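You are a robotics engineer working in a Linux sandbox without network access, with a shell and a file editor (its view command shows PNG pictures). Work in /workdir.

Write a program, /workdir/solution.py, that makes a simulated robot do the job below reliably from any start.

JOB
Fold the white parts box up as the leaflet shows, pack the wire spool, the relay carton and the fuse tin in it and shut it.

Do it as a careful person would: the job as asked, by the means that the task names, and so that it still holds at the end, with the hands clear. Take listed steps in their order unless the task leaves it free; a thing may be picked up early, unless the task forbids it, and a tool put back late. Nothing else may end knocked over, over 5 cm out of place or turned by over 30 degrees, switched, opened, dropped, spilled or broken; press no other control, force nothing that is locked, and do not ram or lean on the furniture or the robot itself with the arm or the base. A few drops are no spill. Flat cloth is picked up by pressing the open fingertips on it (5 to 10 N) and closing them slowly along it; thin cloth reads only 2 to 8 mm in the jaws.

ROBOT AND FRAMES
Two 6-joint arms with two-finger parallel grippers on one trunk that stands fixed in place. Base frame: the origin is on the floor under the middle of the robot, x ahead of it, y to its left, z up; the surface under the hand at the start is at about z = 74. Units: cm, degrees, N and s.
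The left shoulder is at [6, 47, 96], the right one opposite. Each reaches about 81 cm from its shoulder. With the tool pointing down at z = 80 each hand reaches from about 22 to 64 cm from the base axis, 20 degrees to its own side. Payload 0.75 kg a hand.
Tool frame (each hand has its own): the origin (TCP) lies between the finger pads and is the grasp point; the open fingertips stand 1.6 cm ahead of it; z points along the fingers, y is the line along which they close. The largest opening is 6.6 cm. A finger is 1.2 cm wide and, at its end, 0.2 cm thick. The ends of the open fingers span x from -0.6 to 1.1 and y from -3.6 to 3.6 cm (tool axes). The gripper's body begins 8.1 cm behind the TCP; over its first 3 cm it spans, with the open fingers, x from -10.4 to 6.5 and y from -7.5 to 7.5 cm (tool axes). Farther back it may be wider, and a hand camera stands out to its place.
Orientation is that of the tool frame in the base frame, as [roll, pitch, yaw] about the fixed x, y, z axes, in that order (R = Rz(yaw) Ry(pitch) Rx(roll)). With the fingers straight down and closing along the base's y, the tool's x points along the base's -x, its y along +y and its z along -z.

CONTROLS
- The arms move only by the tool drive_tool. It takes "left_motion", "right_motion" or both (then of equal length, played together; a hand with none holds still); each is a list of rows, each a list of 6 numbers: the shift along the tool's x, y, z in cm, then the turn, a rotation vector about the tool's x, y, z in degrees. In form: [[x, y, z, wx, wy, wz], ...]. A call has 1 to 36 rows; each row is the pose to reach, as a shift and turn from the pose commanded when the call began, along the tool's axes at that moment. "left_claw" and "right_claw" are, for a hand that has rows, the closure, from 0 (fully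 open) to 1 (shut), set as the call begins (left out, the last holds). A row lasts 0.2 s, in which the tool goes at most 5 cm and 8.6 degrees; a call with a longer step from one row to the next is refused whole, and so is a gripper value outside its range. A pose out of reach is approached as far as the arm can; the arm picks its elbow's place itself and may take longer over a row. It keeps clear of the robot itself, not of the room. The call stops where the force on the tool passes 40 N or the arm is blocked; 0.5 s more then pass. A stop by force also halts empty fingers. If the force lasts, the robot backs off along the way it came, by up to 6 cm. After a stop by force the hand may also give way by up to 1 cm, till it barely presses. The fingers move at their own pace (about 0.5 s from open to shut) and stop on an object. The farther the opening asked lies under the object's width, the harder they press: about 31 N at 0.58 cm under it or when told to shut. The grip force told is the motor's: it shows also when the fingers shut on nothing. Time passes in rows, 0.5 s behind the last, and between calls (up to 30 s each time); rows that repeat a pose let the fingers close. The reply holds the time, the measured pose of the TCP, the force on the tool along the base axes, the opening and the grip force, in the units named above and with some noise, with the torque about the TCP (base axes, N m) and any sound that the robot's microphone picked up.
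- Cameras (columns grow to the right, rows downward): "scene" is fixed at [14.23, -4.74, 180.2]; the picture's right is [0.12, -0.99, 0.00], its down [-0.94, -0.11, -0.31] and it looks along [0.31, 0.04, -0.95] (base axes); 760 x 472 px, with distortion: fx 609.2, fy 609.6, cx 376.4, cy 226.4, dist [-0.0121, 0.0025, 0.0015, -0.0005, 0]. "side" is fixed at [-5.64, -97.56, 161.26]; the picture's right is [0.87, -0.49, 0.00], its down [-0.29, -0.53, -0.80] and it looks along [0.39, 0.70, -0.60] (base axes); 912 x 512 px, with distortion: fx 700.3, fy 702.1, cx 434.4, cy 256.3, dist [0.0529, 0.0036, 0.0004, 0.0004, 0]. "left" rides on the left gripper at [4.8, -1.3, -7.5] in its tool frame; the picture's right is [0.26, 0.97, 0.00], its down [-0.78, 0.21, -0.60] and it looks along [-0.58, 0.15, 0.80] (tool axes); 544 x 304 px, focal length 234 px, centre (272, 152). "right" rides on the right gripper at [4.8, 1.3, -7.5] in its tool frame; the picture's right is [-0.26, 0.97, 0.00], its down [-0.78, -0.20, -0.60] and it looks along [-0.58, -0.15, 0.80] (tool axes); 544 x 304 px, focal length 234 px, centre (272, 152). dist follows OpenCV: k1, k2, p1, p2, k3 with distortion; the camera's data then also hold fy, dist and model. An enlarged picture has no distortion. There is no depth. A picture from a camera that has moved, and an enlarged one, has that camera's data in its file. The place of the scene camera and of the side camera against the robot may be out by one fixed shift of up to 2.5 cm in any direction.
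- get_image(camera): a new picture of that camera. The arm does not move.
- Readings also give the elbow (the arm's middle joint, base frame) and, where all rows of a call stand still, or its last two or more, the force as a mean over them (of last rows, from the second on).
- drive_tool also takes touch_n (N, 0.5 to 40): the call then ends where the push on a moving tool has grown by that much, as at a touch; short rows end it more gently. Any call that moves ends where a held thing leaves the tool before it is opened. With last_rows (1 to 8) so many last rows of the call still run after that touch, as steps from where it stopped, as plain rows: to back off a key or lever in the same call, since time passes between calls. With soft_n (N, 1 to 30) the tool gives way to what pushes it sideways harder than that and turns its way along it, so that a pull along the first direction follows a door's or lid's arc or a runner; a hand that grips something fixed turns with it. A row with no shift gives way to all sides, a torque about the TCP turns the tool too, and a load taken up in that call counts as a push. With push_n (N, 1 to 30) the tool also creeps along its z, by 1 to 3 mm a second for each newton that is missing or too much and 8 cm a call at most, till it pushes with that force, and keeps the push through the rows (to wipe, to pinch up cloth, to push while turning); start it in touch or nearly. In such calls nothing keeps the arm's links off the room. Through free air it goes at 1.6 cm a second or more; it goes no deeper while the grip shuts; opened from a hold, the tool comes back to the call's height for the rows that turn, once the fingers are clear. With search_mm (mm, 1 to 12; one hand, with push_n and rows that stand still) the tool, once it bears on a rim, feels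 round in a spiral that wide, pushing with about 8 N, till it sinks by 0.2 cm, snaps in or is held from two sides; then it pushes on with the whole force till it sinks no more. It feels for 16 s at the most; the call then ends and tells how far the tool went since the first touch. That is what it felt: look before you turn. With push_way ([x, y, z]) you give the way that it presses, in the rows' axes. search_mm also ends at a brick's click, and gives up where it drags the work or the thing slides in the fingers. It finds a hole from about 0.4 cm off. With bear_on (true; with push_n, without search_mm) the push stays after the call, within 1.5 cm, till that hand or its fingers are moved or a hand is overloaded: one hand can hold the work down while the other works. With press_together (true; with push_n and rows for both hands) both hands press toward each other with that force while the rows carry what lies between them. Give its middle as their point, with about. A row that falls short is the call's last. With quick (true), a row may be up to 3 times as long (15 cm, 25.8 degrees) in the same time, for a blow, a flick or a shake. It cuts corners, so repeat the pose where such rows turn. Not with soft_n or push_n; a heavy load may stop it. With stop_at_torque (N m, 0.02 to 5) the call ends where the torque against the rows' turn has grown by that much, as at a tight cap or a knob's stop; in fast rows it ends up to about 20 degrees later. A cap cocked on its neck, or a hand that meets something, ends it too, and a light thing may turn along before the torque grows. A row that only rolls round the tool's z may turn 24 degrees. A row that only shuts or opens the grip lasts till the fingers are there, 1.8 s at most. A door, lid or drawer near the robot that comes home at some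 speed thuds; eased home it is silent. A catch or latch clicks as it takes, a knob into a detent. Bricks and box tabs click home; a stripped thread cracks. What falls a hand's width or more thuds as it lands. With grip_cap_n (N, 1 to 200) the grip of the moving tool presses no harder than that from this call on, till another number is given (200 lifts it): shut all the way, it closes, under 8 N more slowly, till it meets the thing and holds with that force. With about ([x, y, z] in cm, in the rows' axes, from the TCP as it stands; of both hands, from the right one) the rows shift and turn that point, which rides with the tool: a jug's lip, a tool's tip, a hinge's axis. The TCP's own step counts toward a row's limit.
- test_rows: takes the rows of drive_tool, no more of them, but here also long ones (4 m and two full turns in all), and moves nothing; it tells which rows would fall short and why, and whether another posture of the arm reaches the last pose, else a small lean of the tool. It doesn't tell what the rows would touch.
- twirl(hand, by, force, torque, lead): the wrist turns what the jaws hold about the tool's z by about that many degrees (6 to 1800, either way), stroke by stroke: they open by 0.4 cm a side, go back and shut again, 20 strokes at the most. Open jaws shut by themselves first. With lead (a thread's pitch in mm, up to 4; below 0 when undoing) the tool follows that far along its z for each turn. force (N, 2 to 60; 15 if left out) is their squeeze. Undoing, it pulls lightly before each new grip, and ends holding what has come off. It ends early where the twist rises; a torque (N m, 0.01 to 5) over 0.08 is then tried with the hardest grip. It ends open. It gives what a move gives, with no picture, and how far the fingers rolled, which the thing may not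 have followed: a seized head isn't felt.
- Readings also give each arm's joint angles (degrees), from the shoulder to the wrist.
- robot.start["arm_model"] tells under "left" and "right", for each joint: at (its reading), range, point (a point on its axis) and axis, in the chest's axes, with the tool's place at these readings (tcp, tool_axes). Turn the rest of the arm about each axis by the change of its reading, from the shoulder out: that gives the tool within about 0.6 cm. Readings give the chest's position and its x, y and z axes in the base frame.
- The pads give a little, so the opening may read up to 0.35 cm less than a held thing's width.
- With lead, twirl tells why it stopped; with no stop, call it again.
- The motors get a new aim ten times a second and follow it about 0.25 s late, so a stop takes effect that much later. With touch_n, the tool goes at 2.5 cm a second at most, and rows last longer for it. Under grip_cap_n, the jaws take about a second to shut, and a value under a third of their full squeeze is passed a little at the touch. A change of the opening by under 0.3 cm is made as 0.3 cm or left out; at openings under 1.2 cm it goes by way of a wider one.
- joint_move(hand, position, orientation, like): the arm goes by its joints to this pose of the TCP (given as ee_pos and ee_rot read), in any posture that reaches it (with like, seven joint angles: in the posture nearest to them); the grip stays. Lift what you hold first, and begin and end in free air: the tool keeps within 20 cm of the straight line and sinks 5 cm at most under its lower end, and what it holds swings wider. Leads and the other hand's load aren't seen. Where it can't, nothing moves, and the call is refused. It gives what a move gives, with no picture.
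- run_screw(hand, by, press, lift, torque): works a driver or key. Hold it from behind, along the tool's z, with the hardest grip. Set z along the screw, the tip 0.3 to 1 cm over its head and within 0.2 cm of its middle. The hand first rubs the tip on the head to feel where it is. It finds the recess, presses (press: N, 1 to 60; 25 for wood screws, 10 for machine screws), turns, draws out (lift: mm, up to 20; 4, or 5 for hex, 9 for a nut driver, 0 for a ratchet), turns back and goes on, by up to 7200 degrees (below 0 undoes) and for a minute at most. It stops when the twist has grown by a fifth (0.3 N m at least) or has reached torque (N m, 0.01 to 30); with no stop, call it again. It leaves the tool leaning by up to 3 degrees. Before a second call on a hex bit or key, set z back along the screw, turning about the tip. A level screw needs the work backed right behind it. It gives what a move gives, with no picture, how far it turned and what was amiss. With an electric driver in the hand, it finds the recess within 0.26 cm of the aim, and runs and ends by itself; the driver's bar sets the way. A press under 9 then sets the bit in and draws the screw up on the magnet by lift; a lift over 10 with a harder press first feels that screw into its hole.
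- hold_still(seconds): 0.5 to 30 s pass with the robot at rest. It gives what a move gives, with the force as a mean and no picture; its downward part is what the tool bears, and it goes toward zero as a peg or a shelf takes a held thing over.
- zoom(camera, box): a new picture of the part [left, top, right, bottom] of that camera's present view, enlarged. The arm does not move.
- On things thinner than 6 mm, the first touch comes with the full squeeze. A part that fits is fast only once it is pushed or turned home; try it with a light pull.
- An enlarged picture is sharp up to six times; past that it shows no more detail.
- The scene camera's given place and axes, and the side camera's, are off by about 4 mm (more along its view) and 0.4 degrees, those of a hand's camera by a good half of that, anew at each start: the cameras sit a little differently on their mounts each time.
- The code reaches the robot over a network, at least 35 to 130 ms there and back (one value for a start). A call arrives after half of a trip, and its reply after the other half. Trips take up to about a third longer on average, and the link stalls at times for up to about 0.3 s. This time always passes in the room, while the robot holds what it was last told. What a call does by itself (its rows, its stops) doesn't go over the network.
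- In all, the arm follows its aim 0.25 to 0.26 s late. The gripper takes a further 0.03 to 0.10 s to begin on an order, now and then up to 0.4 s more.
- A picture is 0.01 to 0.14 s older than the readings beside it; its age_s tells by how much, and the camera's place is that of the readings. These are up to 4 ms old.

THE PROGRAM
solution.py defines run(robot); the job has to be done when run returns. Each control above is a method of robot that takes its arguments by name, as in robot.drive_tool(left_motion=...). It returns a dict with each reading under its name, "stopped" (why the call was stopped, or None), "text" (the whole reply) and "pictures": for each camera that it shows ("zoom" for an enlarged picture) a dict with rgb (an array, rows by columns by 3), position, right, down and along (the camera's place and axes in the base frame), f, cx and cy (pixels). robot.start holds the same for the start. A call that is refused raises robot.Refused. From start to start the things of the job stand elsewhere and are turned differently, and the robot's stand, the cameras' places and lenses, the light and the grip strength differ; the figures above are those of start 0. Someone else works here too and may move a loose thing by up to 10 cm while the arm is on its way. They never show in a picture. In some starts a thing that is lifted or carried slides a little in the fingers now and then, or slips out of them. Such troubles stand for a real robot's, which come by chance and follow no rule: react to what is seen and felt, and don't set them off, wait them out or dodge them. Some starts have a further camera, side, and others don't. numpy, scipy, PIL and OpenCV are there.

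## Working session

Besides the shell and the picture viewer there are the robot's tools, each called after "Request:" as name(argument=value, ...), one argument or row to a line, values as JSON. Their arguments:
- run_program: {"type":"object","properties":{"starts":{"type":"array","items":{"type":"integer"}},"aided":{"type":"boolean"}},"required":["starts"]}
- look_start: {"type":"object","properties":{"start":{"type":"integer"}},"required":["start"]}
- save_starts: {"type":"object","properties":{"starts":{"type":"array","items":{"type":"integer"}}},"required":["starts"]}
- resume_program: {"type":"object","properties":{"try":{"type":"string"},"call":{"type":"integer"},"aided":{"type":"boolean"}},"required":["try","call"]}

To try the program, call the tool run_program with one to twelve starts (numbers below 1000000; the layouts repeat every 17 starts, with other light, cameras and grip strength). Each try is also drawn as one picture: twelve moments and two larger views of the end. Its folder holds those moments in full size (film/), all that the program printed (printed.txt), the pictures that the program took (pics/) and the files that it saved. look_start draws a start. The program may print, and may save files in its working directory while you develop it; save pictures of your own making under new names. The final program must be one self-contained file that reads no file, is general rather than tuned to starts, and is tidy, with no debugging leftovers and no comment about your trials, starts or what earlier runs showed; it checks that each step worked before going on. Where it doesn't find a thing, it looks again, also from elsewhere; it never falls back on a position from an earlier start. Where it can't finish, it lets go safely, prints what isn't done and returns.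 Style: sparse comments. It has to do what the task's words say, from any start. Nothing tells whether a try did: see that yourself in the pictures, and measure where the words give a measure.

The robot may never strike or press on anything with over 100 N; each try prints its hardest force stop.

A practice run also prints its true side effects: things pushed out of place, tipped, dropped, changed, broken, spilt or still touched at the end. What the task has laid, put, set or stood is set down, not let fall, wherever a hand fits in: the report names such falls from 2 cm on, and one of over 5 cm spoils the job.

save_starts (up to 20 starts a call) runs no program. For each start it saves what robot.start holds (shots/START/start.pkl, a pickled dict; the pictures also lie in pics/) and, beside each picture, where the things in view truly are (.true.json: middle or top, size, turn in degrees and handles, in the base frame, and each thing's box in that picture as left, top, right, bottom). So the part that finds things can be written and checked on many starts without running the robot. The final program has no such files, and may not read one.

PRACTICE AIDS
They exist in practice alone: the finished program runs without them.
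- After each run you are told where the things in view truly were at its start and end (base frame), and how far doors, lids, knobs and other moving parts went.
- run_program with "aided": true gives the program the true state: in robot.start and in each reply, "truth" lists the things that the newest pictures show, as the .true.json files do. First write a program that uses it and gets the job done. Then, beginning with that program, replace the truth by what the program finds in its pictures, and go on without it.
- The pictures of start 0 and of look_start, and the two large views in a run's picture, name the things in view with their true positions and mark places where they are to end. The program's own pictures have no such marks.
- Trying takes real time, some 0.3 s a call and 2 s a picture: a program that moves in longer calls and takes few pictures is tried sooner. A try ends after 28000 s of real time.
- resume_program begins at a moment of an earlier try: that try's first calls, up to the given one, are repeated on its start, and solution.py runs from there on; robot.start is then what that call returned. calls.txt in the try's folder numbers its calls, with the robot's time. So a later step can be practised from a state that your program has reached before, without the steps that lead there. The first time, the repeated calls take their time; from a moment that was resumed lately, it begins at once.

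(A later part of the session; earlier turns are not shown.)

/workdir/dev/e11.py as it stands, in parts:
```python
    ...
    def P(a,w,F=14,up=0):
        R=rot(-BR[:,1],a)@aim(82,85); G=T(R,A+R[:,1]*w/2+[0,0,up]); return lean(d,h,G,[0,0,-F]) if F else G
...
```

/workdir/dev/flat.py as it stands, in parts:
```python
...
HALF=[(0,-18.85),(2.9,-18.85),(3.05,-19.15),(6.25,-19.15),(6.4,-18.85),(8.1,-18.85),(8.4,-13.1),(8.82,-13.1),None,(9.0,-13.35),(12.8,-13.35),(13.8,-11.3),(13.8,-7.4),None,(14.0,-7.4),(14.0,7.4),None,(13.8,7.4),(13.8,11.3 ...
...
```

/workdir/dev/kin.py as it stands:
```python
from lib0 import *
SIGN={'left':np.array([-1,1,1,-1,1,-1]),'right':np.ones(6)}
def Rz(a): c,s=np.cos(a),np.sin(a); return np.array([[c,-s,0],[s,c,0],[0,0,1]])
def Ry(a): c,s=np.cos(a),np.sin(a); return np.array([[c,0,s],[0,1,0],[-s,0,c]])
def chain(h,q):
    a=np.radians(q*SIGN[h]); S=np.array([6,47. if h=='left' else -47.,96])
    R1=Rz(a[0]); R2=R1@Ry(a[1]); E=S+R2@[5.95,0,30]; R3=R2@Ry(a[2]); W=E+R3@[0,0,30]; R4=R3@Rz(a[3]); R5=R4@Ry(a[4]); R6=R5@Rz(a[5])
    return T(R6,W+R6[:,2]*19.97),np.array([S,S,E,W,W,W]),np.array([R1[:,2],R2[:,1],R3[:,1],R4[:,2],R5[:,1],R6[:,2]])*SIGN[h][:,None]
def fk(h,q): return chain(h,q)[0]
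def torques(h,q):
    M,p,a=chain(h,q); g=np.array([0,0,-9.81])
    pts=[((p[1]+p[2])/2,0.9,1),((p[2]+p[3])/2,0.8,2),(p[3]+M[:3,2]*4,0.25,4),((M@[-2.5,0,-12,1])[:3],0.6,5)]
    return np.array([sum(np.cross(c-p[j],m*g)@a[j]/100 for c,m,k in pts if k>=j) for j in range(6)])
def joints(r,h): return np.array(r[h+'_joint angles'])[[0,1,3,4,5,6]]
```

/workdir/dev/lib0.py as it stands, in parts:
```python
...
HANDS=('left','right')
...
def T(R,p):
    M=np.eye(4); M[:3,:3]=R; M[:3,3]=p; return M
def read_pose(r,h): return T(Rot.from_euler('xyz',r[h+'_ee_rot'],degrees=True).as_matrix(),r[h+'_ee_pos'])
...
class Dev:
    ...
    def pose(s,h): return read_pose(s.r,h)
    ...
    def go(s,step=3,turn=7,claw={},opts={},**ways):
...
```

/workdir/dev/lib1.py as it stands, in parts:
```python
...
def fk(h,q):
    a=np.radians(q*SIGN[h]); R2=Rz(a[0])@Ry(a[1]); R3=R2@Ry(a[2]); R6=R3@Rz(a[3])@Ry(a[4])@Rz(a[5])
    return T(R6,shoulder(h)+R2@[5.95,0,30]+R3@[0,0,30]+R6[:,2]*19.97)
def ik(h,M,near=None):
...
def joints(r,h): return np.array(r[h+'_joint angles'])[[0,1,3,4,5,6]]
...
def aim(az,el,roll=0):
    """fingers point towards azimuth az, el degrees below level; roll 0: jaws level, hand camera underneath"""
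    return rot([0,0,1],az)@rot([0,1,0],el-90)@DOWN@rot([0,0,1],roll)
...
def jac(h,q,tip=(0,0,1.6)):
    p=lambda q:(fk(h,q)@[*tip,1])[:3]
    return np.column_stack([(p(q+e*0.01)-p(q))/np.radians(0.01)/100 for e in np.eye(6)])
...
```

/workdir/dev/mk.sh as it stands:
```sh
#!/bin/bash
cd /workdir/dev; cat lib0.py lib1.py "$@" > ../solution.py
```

Request:
run_program(
  starts=[7],
  aided=true,
)

```text
start 7: the program crashed; ended at 22 s after 23 calls; force stops 0; side effects: parcel is still touched; parcel right side is still touched; picture: runs/014_start7/film.png
truly, at the start (base frame, cm): white parts box middle [46.0, -1.4, 74.1], turned 172.0 degrees; wire spool middle [38.2, 43.4, 74.9], turned 162.0 degrees; white parts box inside top [45.9, -1.6, 74.3], turned 172.0 degrees; relay carton middle [58.8, -34.5, 74.9], turned 71.0 degrees; fuse tin middle [65.6, -20.0, 74.8], turned 46.0 degrees; white parts box right front ear middle [36.2, 10.3, 74.1], turned to -0.0 degrees (shut 90.0, open 0.0); white parts box right lid wing middle [32.9, -20.2, 74.1], turned to 0.0 degrees (shut 90.0, open 0.0); white parts box lid middle [43.1, -21.4, 74.1], turned to 0.0 degrees (shut 90.0, open 0.0); white parts box right side middle [34.8, 0.2, 74.1], turned to -0.0 degrees (shut 90.0, open 0.0); white parts box lid flap middle [41.8, -30.6, 74.1], turned to 0.0 degrees (shut 90.0, open 0.0); white parts box wall top middle [47.9, 11.7, 74.1], turned to -0.0 degrees (shut 90.0, open 0.0); white parts box front wall middle [47.4, 8.8, 74.1], turned to -0.0 degrees (shut 90.0, open 0.0); white parts box right back ear middle [33.3, -10.0, 74.1], turned to 0.0 degrees (shut 90.0, open 0.0); white parts box inner wall middle [48.3, 14.7, 74.1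], turned to -0.0 degrees (shut 90.0, open 0.0); white parts box back wall middle [44.5, -11.7, 74.1], turned to -0.0 degrees (shut 90.0, open 0.0); white parts box left lid wing middle [53.2, -23.1, 74.1], turned to 0.0 degrees (shut 90.0, open 0.0)
truly, at the end (base frame, cm): white parts box middle [46.0, -1.3, 74.1], turned 172.0 degrees; wire spool middle [38.2, 43.4, 74.9], turned 162.0 degrees; white parts box inside top [45.9, -1.5, 74.3], turned 172.0 degrees; relay carton middle [58.8, -34.5, 74.9], turned 71.0 degrees; fuse tin middle [65.6, -20.0, 74.8], turned 46.0 degrees; white parts box right side middle [34.8, 0.3, 74.6], turned to 8.8 degrees (shut 90.0, open 0.0); white parts box right back ear middle [33.4, -9.9, 74.5], turned to 0.1 degrees (shut 90.0, open 0.0); white parts box back wall middle [44.5, -11.5, 74.2], turned to 0.2 degrees (shut 90.0, open 0.0); white parts box right front ear middle [36.3, 10.4, 74.6], turned to -0.0 degrees (shut 90.0, open 0.0); white parts box right lid wing middle [33.0, -20.1, 74.2], turned to 0.0 degrees (shut 90.0, open 0.0); white parts box front wall middle [47.4, 8.9, 74.2], turned to 0.1 degrees (shut 90.0, open 0.0); white parts box lid middle [43.1, -21.2, 74.2], turned to -0.1 degrees (shut 90.0, open 0.0); white parts box wall top middle [47.9, 11.9, 74.2], turned to -0.0 degrees (shut 90.0, open 0.0); white parts box left side middle [57.2, -2.9, 74.2], turned to -0.0 degrees (shut 90.0, open 0.0); white parts box inner wall middle [48.3, 14.8, 74.2], turned to -0.0 degrees (shut 90.0, open 0.0); white parts box left back ear middle [55.7, -13.1, 74.2], turned to 0.1 degrees (shut 90.0, open 0.0)
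truly, parts that move: white parts box right front ear turns from 90 (shut) to 0 (open) degrees: -0 at the start, -0 to -0 on the way, -0 at the end; white parts box right lid wing turns from 90 (shut) to 0 (open) degrees: 0 at the start, 0 to 0 on the way, 0 at the end; white parts box lid turns from 90 (shut) to 0 (open) degrees: 0 at the start, -0.2 to 0 on the way, -0.1 at the end; white parts box right side turns from 90 (shut) to 0 (open) degrees: -0 at the start, -0 to 30.2 on the way, 8.8 at the end; white parts box lid flap turns from 90 (shut) to 0 (open) degrees: 0 at the start, 0 to 0 on the way, 0 at the end; white parts box wall top turns from 90 (shut) to 0 (open) degrees: -0 at the start, -0 to -0 on the way, -0 at the end; white parts box front wall turns from 90 (shut) to 0 (open) degrees: -0 at the start, -0 to 0.1 on the way, 0.1 at the end; white parts box right back ear turns from 90 (shut) to 0 (open) degrees: 0 at the start, 0 to 0.1 on the way, 0.1 at the end
Traceback (most recent call last):
  File "solution.py", line 153, in run
    d.to(right=[P(a,6.2-a*0.014,12) for a in (6,12,18,24,30,36,42,48,54)],turn=8.5); sh('rolled')
                ~^^^^^^^^^^^^^^^^^^
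  File "solution.py", line 146, in P
    R=rot(-BR[:,1],a)@aim(82,85); G=T(R,A+R[:,1]*w/2+[0,0,up]); return lean(d,h,G,[0,0,-F]) if F else G
                                                                       ~~~~^^^^^^^^^^^^^^^^
  File "solution.py", line 131, in lean
    q=ik(h,M@ITIP,joints(d.r,h)); tau=jac(h,q).T@np.array(F,float)
                                      ~~~^^^^^
  File "solution.py", line 128, in jac
    return np.column_stack([(p(q+e*0.01)-p(q))/np.radians(0.01)/100 for e in np.eye(6)])
                               ~^~~~~~~
TypeError: unsupported operand type(s) for +: 'NoneType' and 'float'
```

```bash
cd /workdir; cat $(ls -d runs/* | tail -1)/out.txt
```

```text
land 12.3 [14.49  3.03  0.32] [7.9  3.05 0.58] [3. 6. 6.] 6.59 0.0 box [46.1, -1.3, 74.1] 172.0 0.0
squeeze 15.1 [14.21  3.18  0.28] [8.01 3.11 0.54] [ 0. -2. 19.] 6.2 9.8 box [46.0, -1.3, 74.1] 172.0 0.1
rolled 17.1 [13.47  3.31  2.96] [7.95 3.09 0.58] [ 7.  2. 25.] 6.01 8.9 box [46.0, -1.3, 74.1] 172.0 30.2
let go 18.2 [13.76  3.21  3.36] [7.94 3.07 0.61] [ 1. -1. 19.] 6.44 0.0 box [46.0, -1.3, 74.1] 172.0 8.9
back 19.9 [14.5   3.16  0.56] [7.95 3.08 0.56] [ 2. -2. 16.] 6.55 0.0 box [46.0, -1.3, 74.1] 172.0 8.9
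squeeze 21.7 [14.12  3.18  0.5 ] [8.   3.09 0.57] [-0. -3. 16.] 6.12 9.7 box [46.0, -1.3, 74.1] 172.0 8.8
```

```bash
cd /workdir/dev; cat > e12.py <<'E'
def run(robot):
    d=Dev(robot); rng=np.random.default_rng(1); rec=[]
    base={'left':T(aim(-60,75),[36,22,92]),'right':T(aim(60,75),[36,-22,92])}
    d.go(**base,claw={'left':1,'right':1})
    q={h:joints(d.r,h) for h in HANDS}
    for k in range(70):
        W={}
        for h in HANDS:
            if k%5==0:
                while True:
                    s=1 if h=='left' else -1
                    M=T(aim(-s*rng.uniform(30,110),rng.uniform(50,90),rng.uniform(-30,30)),[rng.uniform(30,50),s*rng.uniform(12,25),rng.uniform(86,96)])
                    n=ik(h,M,q[h])
                    if n is not None and n[2]>22 and abs(n[4])>15 and abs(n[3])<70: break
            else: n=q[h]+rng.choice([-1,1],6)*rng.choice([0.3,0.7,1.5,3],6)
            W[h]=[fk(h,q[h]+(n-q[h])*t) for t in (np.linspace(0,1,9)[1:] if k%5==0 else [1])]; q[h]=n
        d.go(**W)
        rec.append({h:(q[h].copy(),joints(d.r,h),ik(h,d.pose(h),q[h])) for h in HANDS})
    pickle.dump(rec,open('rec.pkl','wb'))
E
./mk.sh e12.py
```

```text
(no output)
```

Request:
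run_program(
  starts=[7,3],
  aided=true,
)

```text
start 7: the program ran to its end; ended at 94 s after 71 calls; force stops 0; side effects: none; picture: runs/015_start7/film.png
truly, at the start (base frame, cm): white parts box middle [46.0, -1.4, 74.1], turned 172.0 degrees; wire spool middle [38.2, 43.4, 74.9], turned 162.0 degrees; white parts box inside top [45.9, -1.6, 74.3], turned 172.0 degrees; relay carton middle [58.8, -34.5, 74.9], turned 71.0 degrees; fuse tin middle [65.6, -20.0, 74.8], turned 46.0 degrees; white parts box right front ear middle [36.2, 10.3, 74.1], turned to -0.0 degrees (shut 90.0, open 0.0); white parts box right lid wing middle [32.9, -20.2, 74.1], turned to 0.0 degrees (shut 90.0, open 0.0); white parts box lid middle [43.1, -21.4, 74.1], turned to 0.0 degrees (shut 90.0, open 0.0); white parts box right side middle [34.8, 0.2, 74.1], turned to -0.0 degrees (shut 90.0, open 0.0); white parts box lid flap middle [41.8, -30.6, 74.1], turned to 0.0 degrees (shut 90.0, open 0.0); white parts box wall top middle [47.9, 11.7, 74.1], turned to -0.0 degrees (shut 90.0, open 0.0); white parts box front wall middle [47.4, 8.8, 74.1], turned to -0.0 degrees (shut 90.0, open 0.0); white parts box right back ear middle [33.3, -10.0, 74.1], turned to 0.0 degrees (shut 90.0, open 0.0); white parts box inner wall middle [48.3, 14.7, 74.1], turned to -0.0 degrees (shut 90.0, open 0.0); white parts box back wall middle [44.5, -11.7, 74.1], turned to -0.0 degrees (shut 90.0, open 0.0); white parts box left lid wing middle [53.2, -23.1, 74.1], turned to 0.0 degrees (shut 90.0, open 0.0)
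truly, at the end (base frame, cm): white parts box middle [46.0, -1.4, 74.1], turned 172.0 degrees; wire spool middle [38.2, 43.4, 74.9], turned 162.0 degrees; white parts box inside top [45.9, -1.6, 74.3], turned 172.0 degrees; relay carton middle [58.8, -34.5, 74.9], turned 71.0 degrees; fuse tin middle [65.6, -20.0, 74.8], turned 46.0 degrees; white parts box inner wall middle [48.3, 14.7, 74.1], turned to -0.0 degrees (shut 90.0, open 0.0); white parts box right lid wing middle [32.9, -20.2, 74.1], turned to 0.0 degrees (shut 90.0, open 0.0); white parts box wall top middle [47.9, 11.7, 74.1], turned to -0.0 degrees (shut 90.0, open 0.0); white parts box right back ear middle [33.3, -10.0, 74.1], turned to 0.0 degrees (shut 90.0, open 0.0); white parts box front wall middle [47.4, 8.8, 74.1], turned to -0.0 degrees (shut 90.0, open 0.0); white parts box lid middle [43.1, -21.4, 74.1], turned to 0.0 degrees (shut 90.0, open 0.0); white parts box right front ear middle [36.2, 10.3, 74.1], turned to -0.0 degrees (shut 90.0, open 0.0); white parts box left front ear middle [58.6, 7.1, 74.1], turned to -0.0 degrees (shut 90.0, open 0.0); white parts box back wall middle [44.5, -11.7, 74.1], turned to -0.0 degrees (shut 90.0, open 0.0); white parts box lid flap middle [41.8, -30.6, 74.1], turned to 0.0 degrees (shut 90.0, open 0.0); white parts box right side middle [34.8, 0.2, 74.1], turned to -0.0 degrees (shut 90.0, open 0.0)
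truly, parts that move: white parts box right front ear turns from 90 (shut) to 0 (open) degrees: -0 at the start, -0 to -0 on the way, -0 at the end; white parts box right lid wing turns from 90 (shut) to 0 (open) degrees: 0 at the start, 0 to 0 on the way, 0 at the end; white parts box lid turns from 90 (shut) to 0 (open) degrees: 0 at the start, 0 to 0 on the way, 0 at the end; white parts box right side turns from 90 (shut) to 0 (open) degrees: -0 at the start, -0 to -0 on the way, -0 at the end; white parts box lid flap turns from 90 (shut) to 0 (open) degrees: 0 at the start, 0 to 0 on the way, 0 at the end; white parts box wall top turns from 90 (shut) to 0 (open) degrees: -0 at the start, -0 to -0 on the way, -0 at the end; white parts box front wall turns from 90 (shut) to 0 (open) degrees: -0 at the start, -0 to -0 on the way, -0 at the end; white parts box right back ear turns from 90 (shut) to 0 (open) degrees: 0 at the start, 0 to 0 on the way, 0 at the end

start 3: the program ran to its end; ended at 94 s after 71 calls; force stops 0; side effects: none; picture: runs/015_start3/film.png
truly, at the start (base frame, cm): white parts box middle [46.5, 7.3, 74.1], turned 170.0 degrees; wire spool middle [26.8, 26.4, 74.9], turned -37.0 degrees; white parts box inside top [46.5, 7.1, 74.3], turned 170.0 degrees; relay carton middle [26.6, -33.4, 74.9], turned 44.0 degrees; fuse tin middle [44.4, -33.8, 74.8], turned 91.0 degrees; white parts box right side middle [35.4, 9.3, 74.1], turned to -0.0 degrees (shut 90.0, open 0.0); white parts box right back ear middle [33.6, -0.9, 74.1], turned to 0.0 degrees (shut 90.0, open 0.0); white parts box right lid wing middle [32.9, -11.1, 74.1], turned to 0.0 degrees (shut 90.0, open 0.0); white parts box lid flap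 middle [41.5, -21.7, 74.1], turned to 0.0 degrees (shut 90.0, open 0.0); white parts box right front ear middle [37.2, 19.3, 74.1], turned to -0.0 degrees (shut 90.0, open 0.0); white parts box lid middle [43.1, -12.5, 74.1], turned to 0.0 degrees (shut 90.0, open 0.0); white parts box back wall middle [44.8, -2.9, 74.1], turned to -0.0 degrees (shut 90.0, open 0.0); white parts box front wall middle [48.3, 17.5, 74.1], turned to -0.0 degrees (shut 90.0, open 0.0); white parts box left lid wing middle [53.1, -14.6, 74.1], turned to 0.0 degrees (shut 90.0, open 0.0); white parts box wall top middle [48.8, 20.4, 74.1], turned to -0.0 degrees (shut 90.0, open 0.0); white parts box inner wall middle [49.3, 23.3, 74.1], turned to -0.0 degrees (shut 90.0, open 0.0)
truly, at the end (base frame, cm): white parts box middle [46.5, 7.3, 74.1], turned 170.0 degrees; wire spool middle [26.8, 26.4, 74.9], turned -37.0 degrees; white parts box inside top [46.5, 7.1, 74.3], turned 170.0 degrees; relay carton middle [26.6, -33.4, 74.9], turned 44.0 degrees; fuse tin middle [44.4, -33.8, 74.8], turned 91.0 degrees; white parts box inner wall middle [49.3, 23.3, 74.1], turned to -0.0 degrees (shut 90.0, open 0.0); white parts box wall top middle [48.8, 20.4, 74.1], turned to -0.0 degrees (shut 90.0, open 0.0); white parts box front wall middle [48.3, 17.5, 74.1], turned to -0.0 degrees (shut 90.0, open 0.0); white parts box right lid wing middle [32.9, -11.1, 74.1], turned to 0.0 degrees (shut 90.0, open 0.0); white parts box left front ear middle [59.4, 15.5, 74.1], turned to -0.0 degrees (shut 90.0, open 0.0); white parts box right front ear middle [37.2, 19.3, 74.1], turned to -0.0 degrees (shut 90.0, open 0.0); white parts box lid flap middle [41.5, -21.7, 74.1], turned to 0.0 degrees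 (shut 90.0, open 0.0); white parts box lid middle [43.1, -12.5, 74.1], turned to 0.0 degrees (shut 90.0, open 0.0); white parts box left side middle [57.7, 5.4, 74.1], turned to -0.0 degrees (shut 90.0, open 0.0); white parts box right side middle [35.4, 9.3, 74.1], turned to -0.0 degrees (shut 90.0, open 0.0); white parts box right back ear middle [33.6, -0.9, 74.1], turned to 0.0 degrees (shut 90.0, open 0.0)
truly, parts that move: white parts box right side turns from 90 (shut) to 0 (open) degrees: -0 at the start, -0 to -0 on the way, -0 at the end; white parts box right back ear turns from 90 (shut) to 0 (open) degrees: 0 at the start, 0 to 0 on the way, 0 at the end; white parts box right lid wing turns from 90 (shut) to 0 (open) degrees: 0 at the start, 0 to 0 on the way, 0 at the end; white parts box lid flap turns from 90 (shut) to 0 (open) degrees: 0 at the start, 0 to 0 on the way, 0 at the end; white parts box right front ear turns from 90 (shut) to 0 (open) degrees: -0 at the start, -0 to -0 on the way, -0 at the end; white parts box lid turns from 90 (shut) to 0 (open) degrees: 0 at the start, 0 to 0 on the way, 0 at the end; white parts box back wall turns from 90 (shut) to 0 (open) degrees: -0 at the start, -0 to -0 on the way, -0 at the end; white parts box front wall turns from 90 (shut) to 0 (open) degrees: -0 at the start, -0 to -0 on the way, -0 at the end
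```

```bash
cd /workdir/dev; cat > t.py <<'E'
import pickle,glob,numpy as np,cv2
from kin import *
W=400;Hh=200
img=np.full((4*Hh,6*W*2//3,3),255,np.uint8); row=0
for f in sorted(glob.glob('../runs/015*/rec.pkl')):
    rec=pickle.load(open(f,'rb'))
    for h in HANDS:
        c=np.array([r[h][0] for r in rec]); m=np.array([r[h][2] for r in rec]); e=(m-c)[1:]; dc=np.diff(c,axis=0); dm=np.diff(m,axis=0); g=np.array([torques(h,q) for q in c])[1:]
        print(f[-20:],h)
        for j in range(6):
            ok=np.abs(dc[:,j])>1.4
            A=np.column_stack([np.sign(dc[:,j]),g[:,j],np.ones(len(e)),np.sign(dc[:,j])*np.abs(g[:,j])])[ok]
            x=np.linalg.lstsq(A,e[ok,j],rcond=None)[0]; x1=np.linalg.lstsq(A[:,[0,2]],e[ok,j],rcond=None)[0]
            print(j,x,round((A@x-e[ok,j]).std(),3),x1,round((A[:,[0,2]]@x1-e[ok,j]).std(),3),'g',g[:,j].min().round(1),g[:,j].max().round(1))
            for a,b in zip(np.clip(dc[:,j],-4,4),e[:,j]): cv2.circle(img,(int(j*266+133+a*30),int(row*Hh+100-b*80)),2,(200,0,0),-1)
            cv2.line(img,(j*266+5,row*Hh+100),(j*266+260,row*Hh+100),(0,0,0)); cv2.line(img,(j*266+133,row*Hh+20),(j*266+133,row*Hh+180),(0,0,0))
        row+=1
cv2.imwrite('../v/m.png',img)
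E
python3 t.py; cat ../runs/015*/printed.txt | head
```

```text
s/015_start3/rec.pkl left
0 [-0.16  0.   -0.05  0.  ] 0.148 [-0.16 -0.05] 0.148 g 0.0 0.0
1 [-0.09  0.17 -0.95 -0.09] 0.114 [-0.58  0.12] 0.253 g 4.4 8.6
2 [-0.93 -0.15  0.8   0.11] 0.2 [-0.53  0.28] 0.204 g 3.1 3.9
3 [-0.2   0.13  0.89 -0.16] 0.392 [-0.23  0.87] 0.392 g -0.4 0.1
4 [-0.27  0.16 -0.04  0.32] 0.239 [-0.22 -0.02] 0.241 g -0.1 0.4
5 [-0.31  8.13 -0.46 -1.85] 0.342 [-0.31 -0.46] 0.37 g -0.0 0.0
s/015_start3/rec.pkl right
0 [-0.25  0.   -0.06  0.  ] 0.113 [-0.25 -0.06] 0.113 g 0.0 0.0
1 [-0.61  0.17 -0.82 -0.01] 0.088 [-0.61  0.15] 0.156 g 4.2 8.3
2 [-0.64 -0.14  0.54  0.05] 0.159 [-0.46  0.04] 0.162 g 2.9 3.9
3 [-0.18 -0.17  0.31  0.01] 0.335 [-0.17  0.33] 0.336 g -0.4 0.1
4 [-0.29 -0.03  0.21  0.24] 0.188 [-0.23  0.2 ] 0.191 g -0.0 0.5
5 [-0.32  5.1  -0.31 -5.94] 0.343 [-0.41 -0.26] 0.359 g -0.0 0.0
s/015_start7/rec.pkl left
0 [-0.25  0.    0.02  0.  ] 0.133 [-0.25  0.02] 0.133 g 0.0 0.0
1 [ 0.08  0.16 -0.81 -0.11] 0.173 [-0.59  0.17] 0.293 g 4.4 8.6
2 [-0.9   0.17 -0.44  0.1 ] 0.245 [-0.57  0.13] 0.247 g 3.1 3.9
3 [-0.14 -0.51  0.38 -0.53] 0.378 [-0.23  0.46] 0.384 g -0.4 0.1
4 [-0.19  0.67 -0.04  0.08] 0.256 [-0.19  0.06] 0.268 g -0.1 0.4
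5 [-0.3   6.43 -0.39 -1.35] 0.409 [-0.29 -0.4 ] 0.424 g -0.0 0.0
s/015_start7/rec.pkl right
0 [-0.17  0.   -0.06  0.  ] 0.136 [-0.17 -0.06] 0.136 g 0.0 0.0
1 [-0.06  0.14 -0.66 -0.1 ] 0.146 [-0.57  0.09] 0.188 g 4.2 8.3
2 [ 0.32  0.28 -0.95 -0.21] 0.182 [-0.45  0.08] 0.194 g 2.9 3.9
3 [-0.09 -0.6   0.13 -0.35] 0.354 [-0.12  0.18] 0.364 g -0.4 0.1
4 [-0.17  0.15  0.13 -0.1 ] 0.237 [-0.2   0.18] 0.239 g -0.0 0.5
5 [-0.35  5.32 -0.13 -2.23] 0.374 [-0.38 -0.08] 0.386 g -0.0 0.0
```

View /workdir/v/m.png

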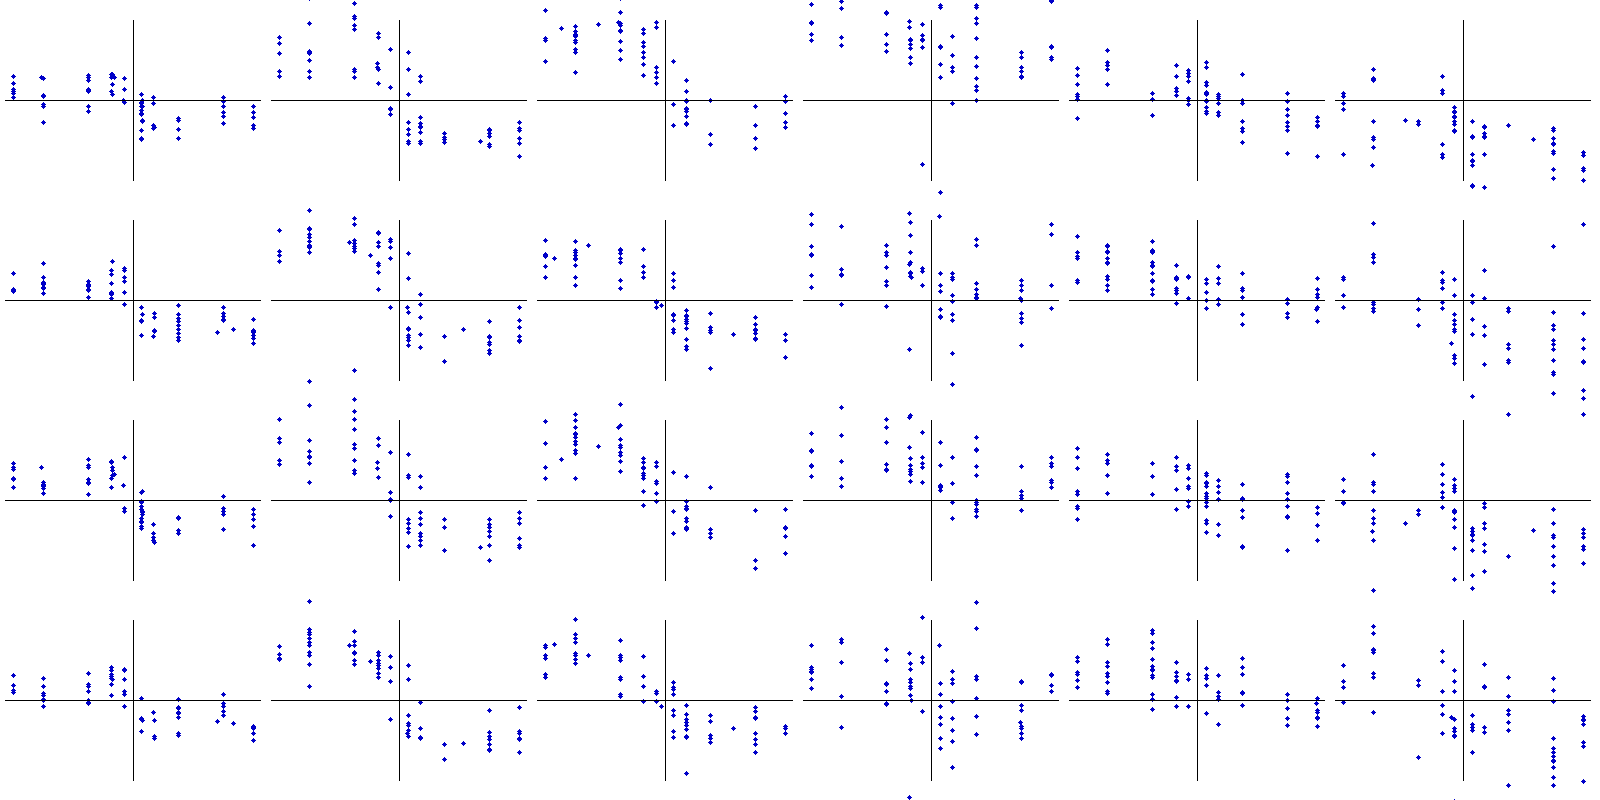

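```bash
cd /workdir/dev; cat > t.py <<'E'
import pickle,glob,numpy as np,cv2
from lib0 import *
exec(open('lib1.py').read())
from kin import torques
from scipy.optimize import least_squares
for f in sorted(glob.glob('../runs/015*/rec.pkl')):
    rec=pickle.load(open(f,'rb')); st=pickle.load(open(f'../shots/{f.split("start")[1][0]}/start.pkl','rb'))
    for h in HANDS:
        c=np.array([r[h][0] for r in rec]); m=np.array([r[h][2] for r in rec]); g=np.array([torques(h,q) for q in c]); M0=read_pose(st,h)
        C=[fk(h,q) for q in c]; dc=np.vstack([np.zeros(6),np.diff(c,axis=0)]); big=np.abs(dc).max(1)>3.1
        def res(x,show=False):
            E=M0@T(Rot.from_rotvec(np.radians(x[3:6])).as_matrix(),x[:3])@np.linalg.inv(M0)
            cc=np.array([ik(h,E@M,q) for M,q in zip(C,c)]); db=np.abs(x[6:12]); out=[]
            for k in range(1,len(c)):
                t=cc[k]+np.r_[0,x[12]*(g[k,1]-6)+x[13],x[14]*(g[k,2]-3.5)+x[15],x[16]*g[k,3],x[17]*g[k,4],0]
                d=db+np.r_[0,x[18]*(g[k,1]-6),0,0,0,0]
                out.append(m[k]-np.clip(m[k-1],t-d,t+d))
            out=np.array(out); ok=~big[1:]
            if show: return out[ok].std(0),out[~ok].std(0),np.array([jac(h,q)@np.radians(o)*100 for q,o in zip(c[1:],out)])[ok].std(0)
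            return np.r_[(out[ok]*[1,1,1,.5,.5,.3]).ravel(),x[12:]*0.1]
        r=least_squares(res,np.r_[np.zeros(6),.2,.55,.5,.2,.2,.3,np.zeros(7)],loss='soft_l1',f_scale=0.1)
        print(f[-14:-8],h,r.x[:6],r.x[6:12],r.x[12:]); print('   ',*res(r.x,True),st[h+'_ee_rot'])
E
python3 t.py
```

```text
start3 left [ 0.05  0.01 -1.03  1.31 -0.64 -0.08] [0.2  0.57 0.54 0.19 0.13 0.23] [ 0.11  1.03 -0.04  0.56  0.96  0.2   0.13]
    [0.12 0.08 0.15 0.23 0.2  0.25] [0.07 0.12 0.12 0.19 0.15 0.21] [0.07 0.07 0.05] [178.8, -0.6, 179.7]
start3 right [ 0.01 -0.02 -0.85 -0.93 -0.9  -0.05] [0.26 0.68 0.44 0.19 0.14 0.24] [0.15 1.05 0.   0.58 0.53 0.26 0.03]
    [0.11 0.08 0.12 0.29 0.18 0.33] [0.09 0.1  0.16 0.32 0.18 0.38] [0.07 0.05 0.07] [-179.2, -0.8, -179.8]
start7 left [ 0.03 -0.03 -0.94  1.13 -0.95  0.  ] [0.31 0.57 0.46 0.18 0.16 0.26] [0.12 1.22 0.15 0.43 0.78 0.93 0.17]
    [0.12 0.13 0.21 0.24 0.2  0.27] [0.11 0.17 0.19 0.3  0.19 0.36] [0.09 0.07 0.1 ] [179.0, -0.9, 179.9]
start7 right [ 0.01  0.   -1.2  -1.21 -1.3   0.05] [0.2  0.62 0.38 0.14 0.12 0.24] [0.11 1.47 0.53 0.58 0.68 0.28 0.12]
    [0.14 0.13 0.18 0.37 0.21 0.43] [0.11 0.12 0.16 0.23 0.16 0.32] [0.07 0.08 0.08] [-179.3, -0.8, -179.7]
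```

```bash
cd /workdir/dev; cat > t.py <<'E'
import json,glob,numpy as np,cv2,pickle
from flat import HALF
H=np.array([p for p in HALF if p]); O=np.vstack([H,(H*[-1,1])[::-1]])
img=np.full((3*250,6*330//1,3),255,np.uint8)[:, :1980]
S=2.9
for s in range(17):
    T={}
    for f in glob.glob(f'../shots/{s}/pics/*.true.json'):
        for t in json.load(open(f))['things']: T[t['name']]=t
    ox,oy=(s%6)*330+165,(s//6)*250+260
    px=lambda P:np.int32(np.column_stack([ox-P[:,1]*S,oy-P[:,0]*S]))
    def put(P,c,yaw,col,w=1):
        a=np.radians(yaw); R=np.array([[np.cos(a),-np.sin(a)],[np.sin(a),np.cos(a)]]); cv2.polylines(img,[px(P@R.T+c[:2])],True,col,w)
    b=T['white parts box']; put(O,b['centre'],b['yaw'],(0,0,0)); put(O,[39,0],180*round(b['yaw']/180),(0,170,0))
    for n,col in (('wire spool',(0,0,255)),('relay carton',(0,140,255)),('fuse tin',(255,0,0))):
        if n in T: t=T[n]; put(np.array([[1,1],[1,-1],[-1,-1],[-1,1]])*np.array(t['size'][:2])/2,t['centre'],t['yaw'],col,2)
    cv2.putText(img,str(s),(ox-160,oy-230),0,0.7,(0,0,0),2); cv2.polylines(img,[px(np.array([[22,-55],[22,55]]))],False,(150,150,150))
cv2.imwrite('../v/m.png',cv2.resize(img,None,fx=0.8,fy=0.8,interpolation=cv2.INTER_AREA))
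E
python3 t.py
```

```text
(no output)
```

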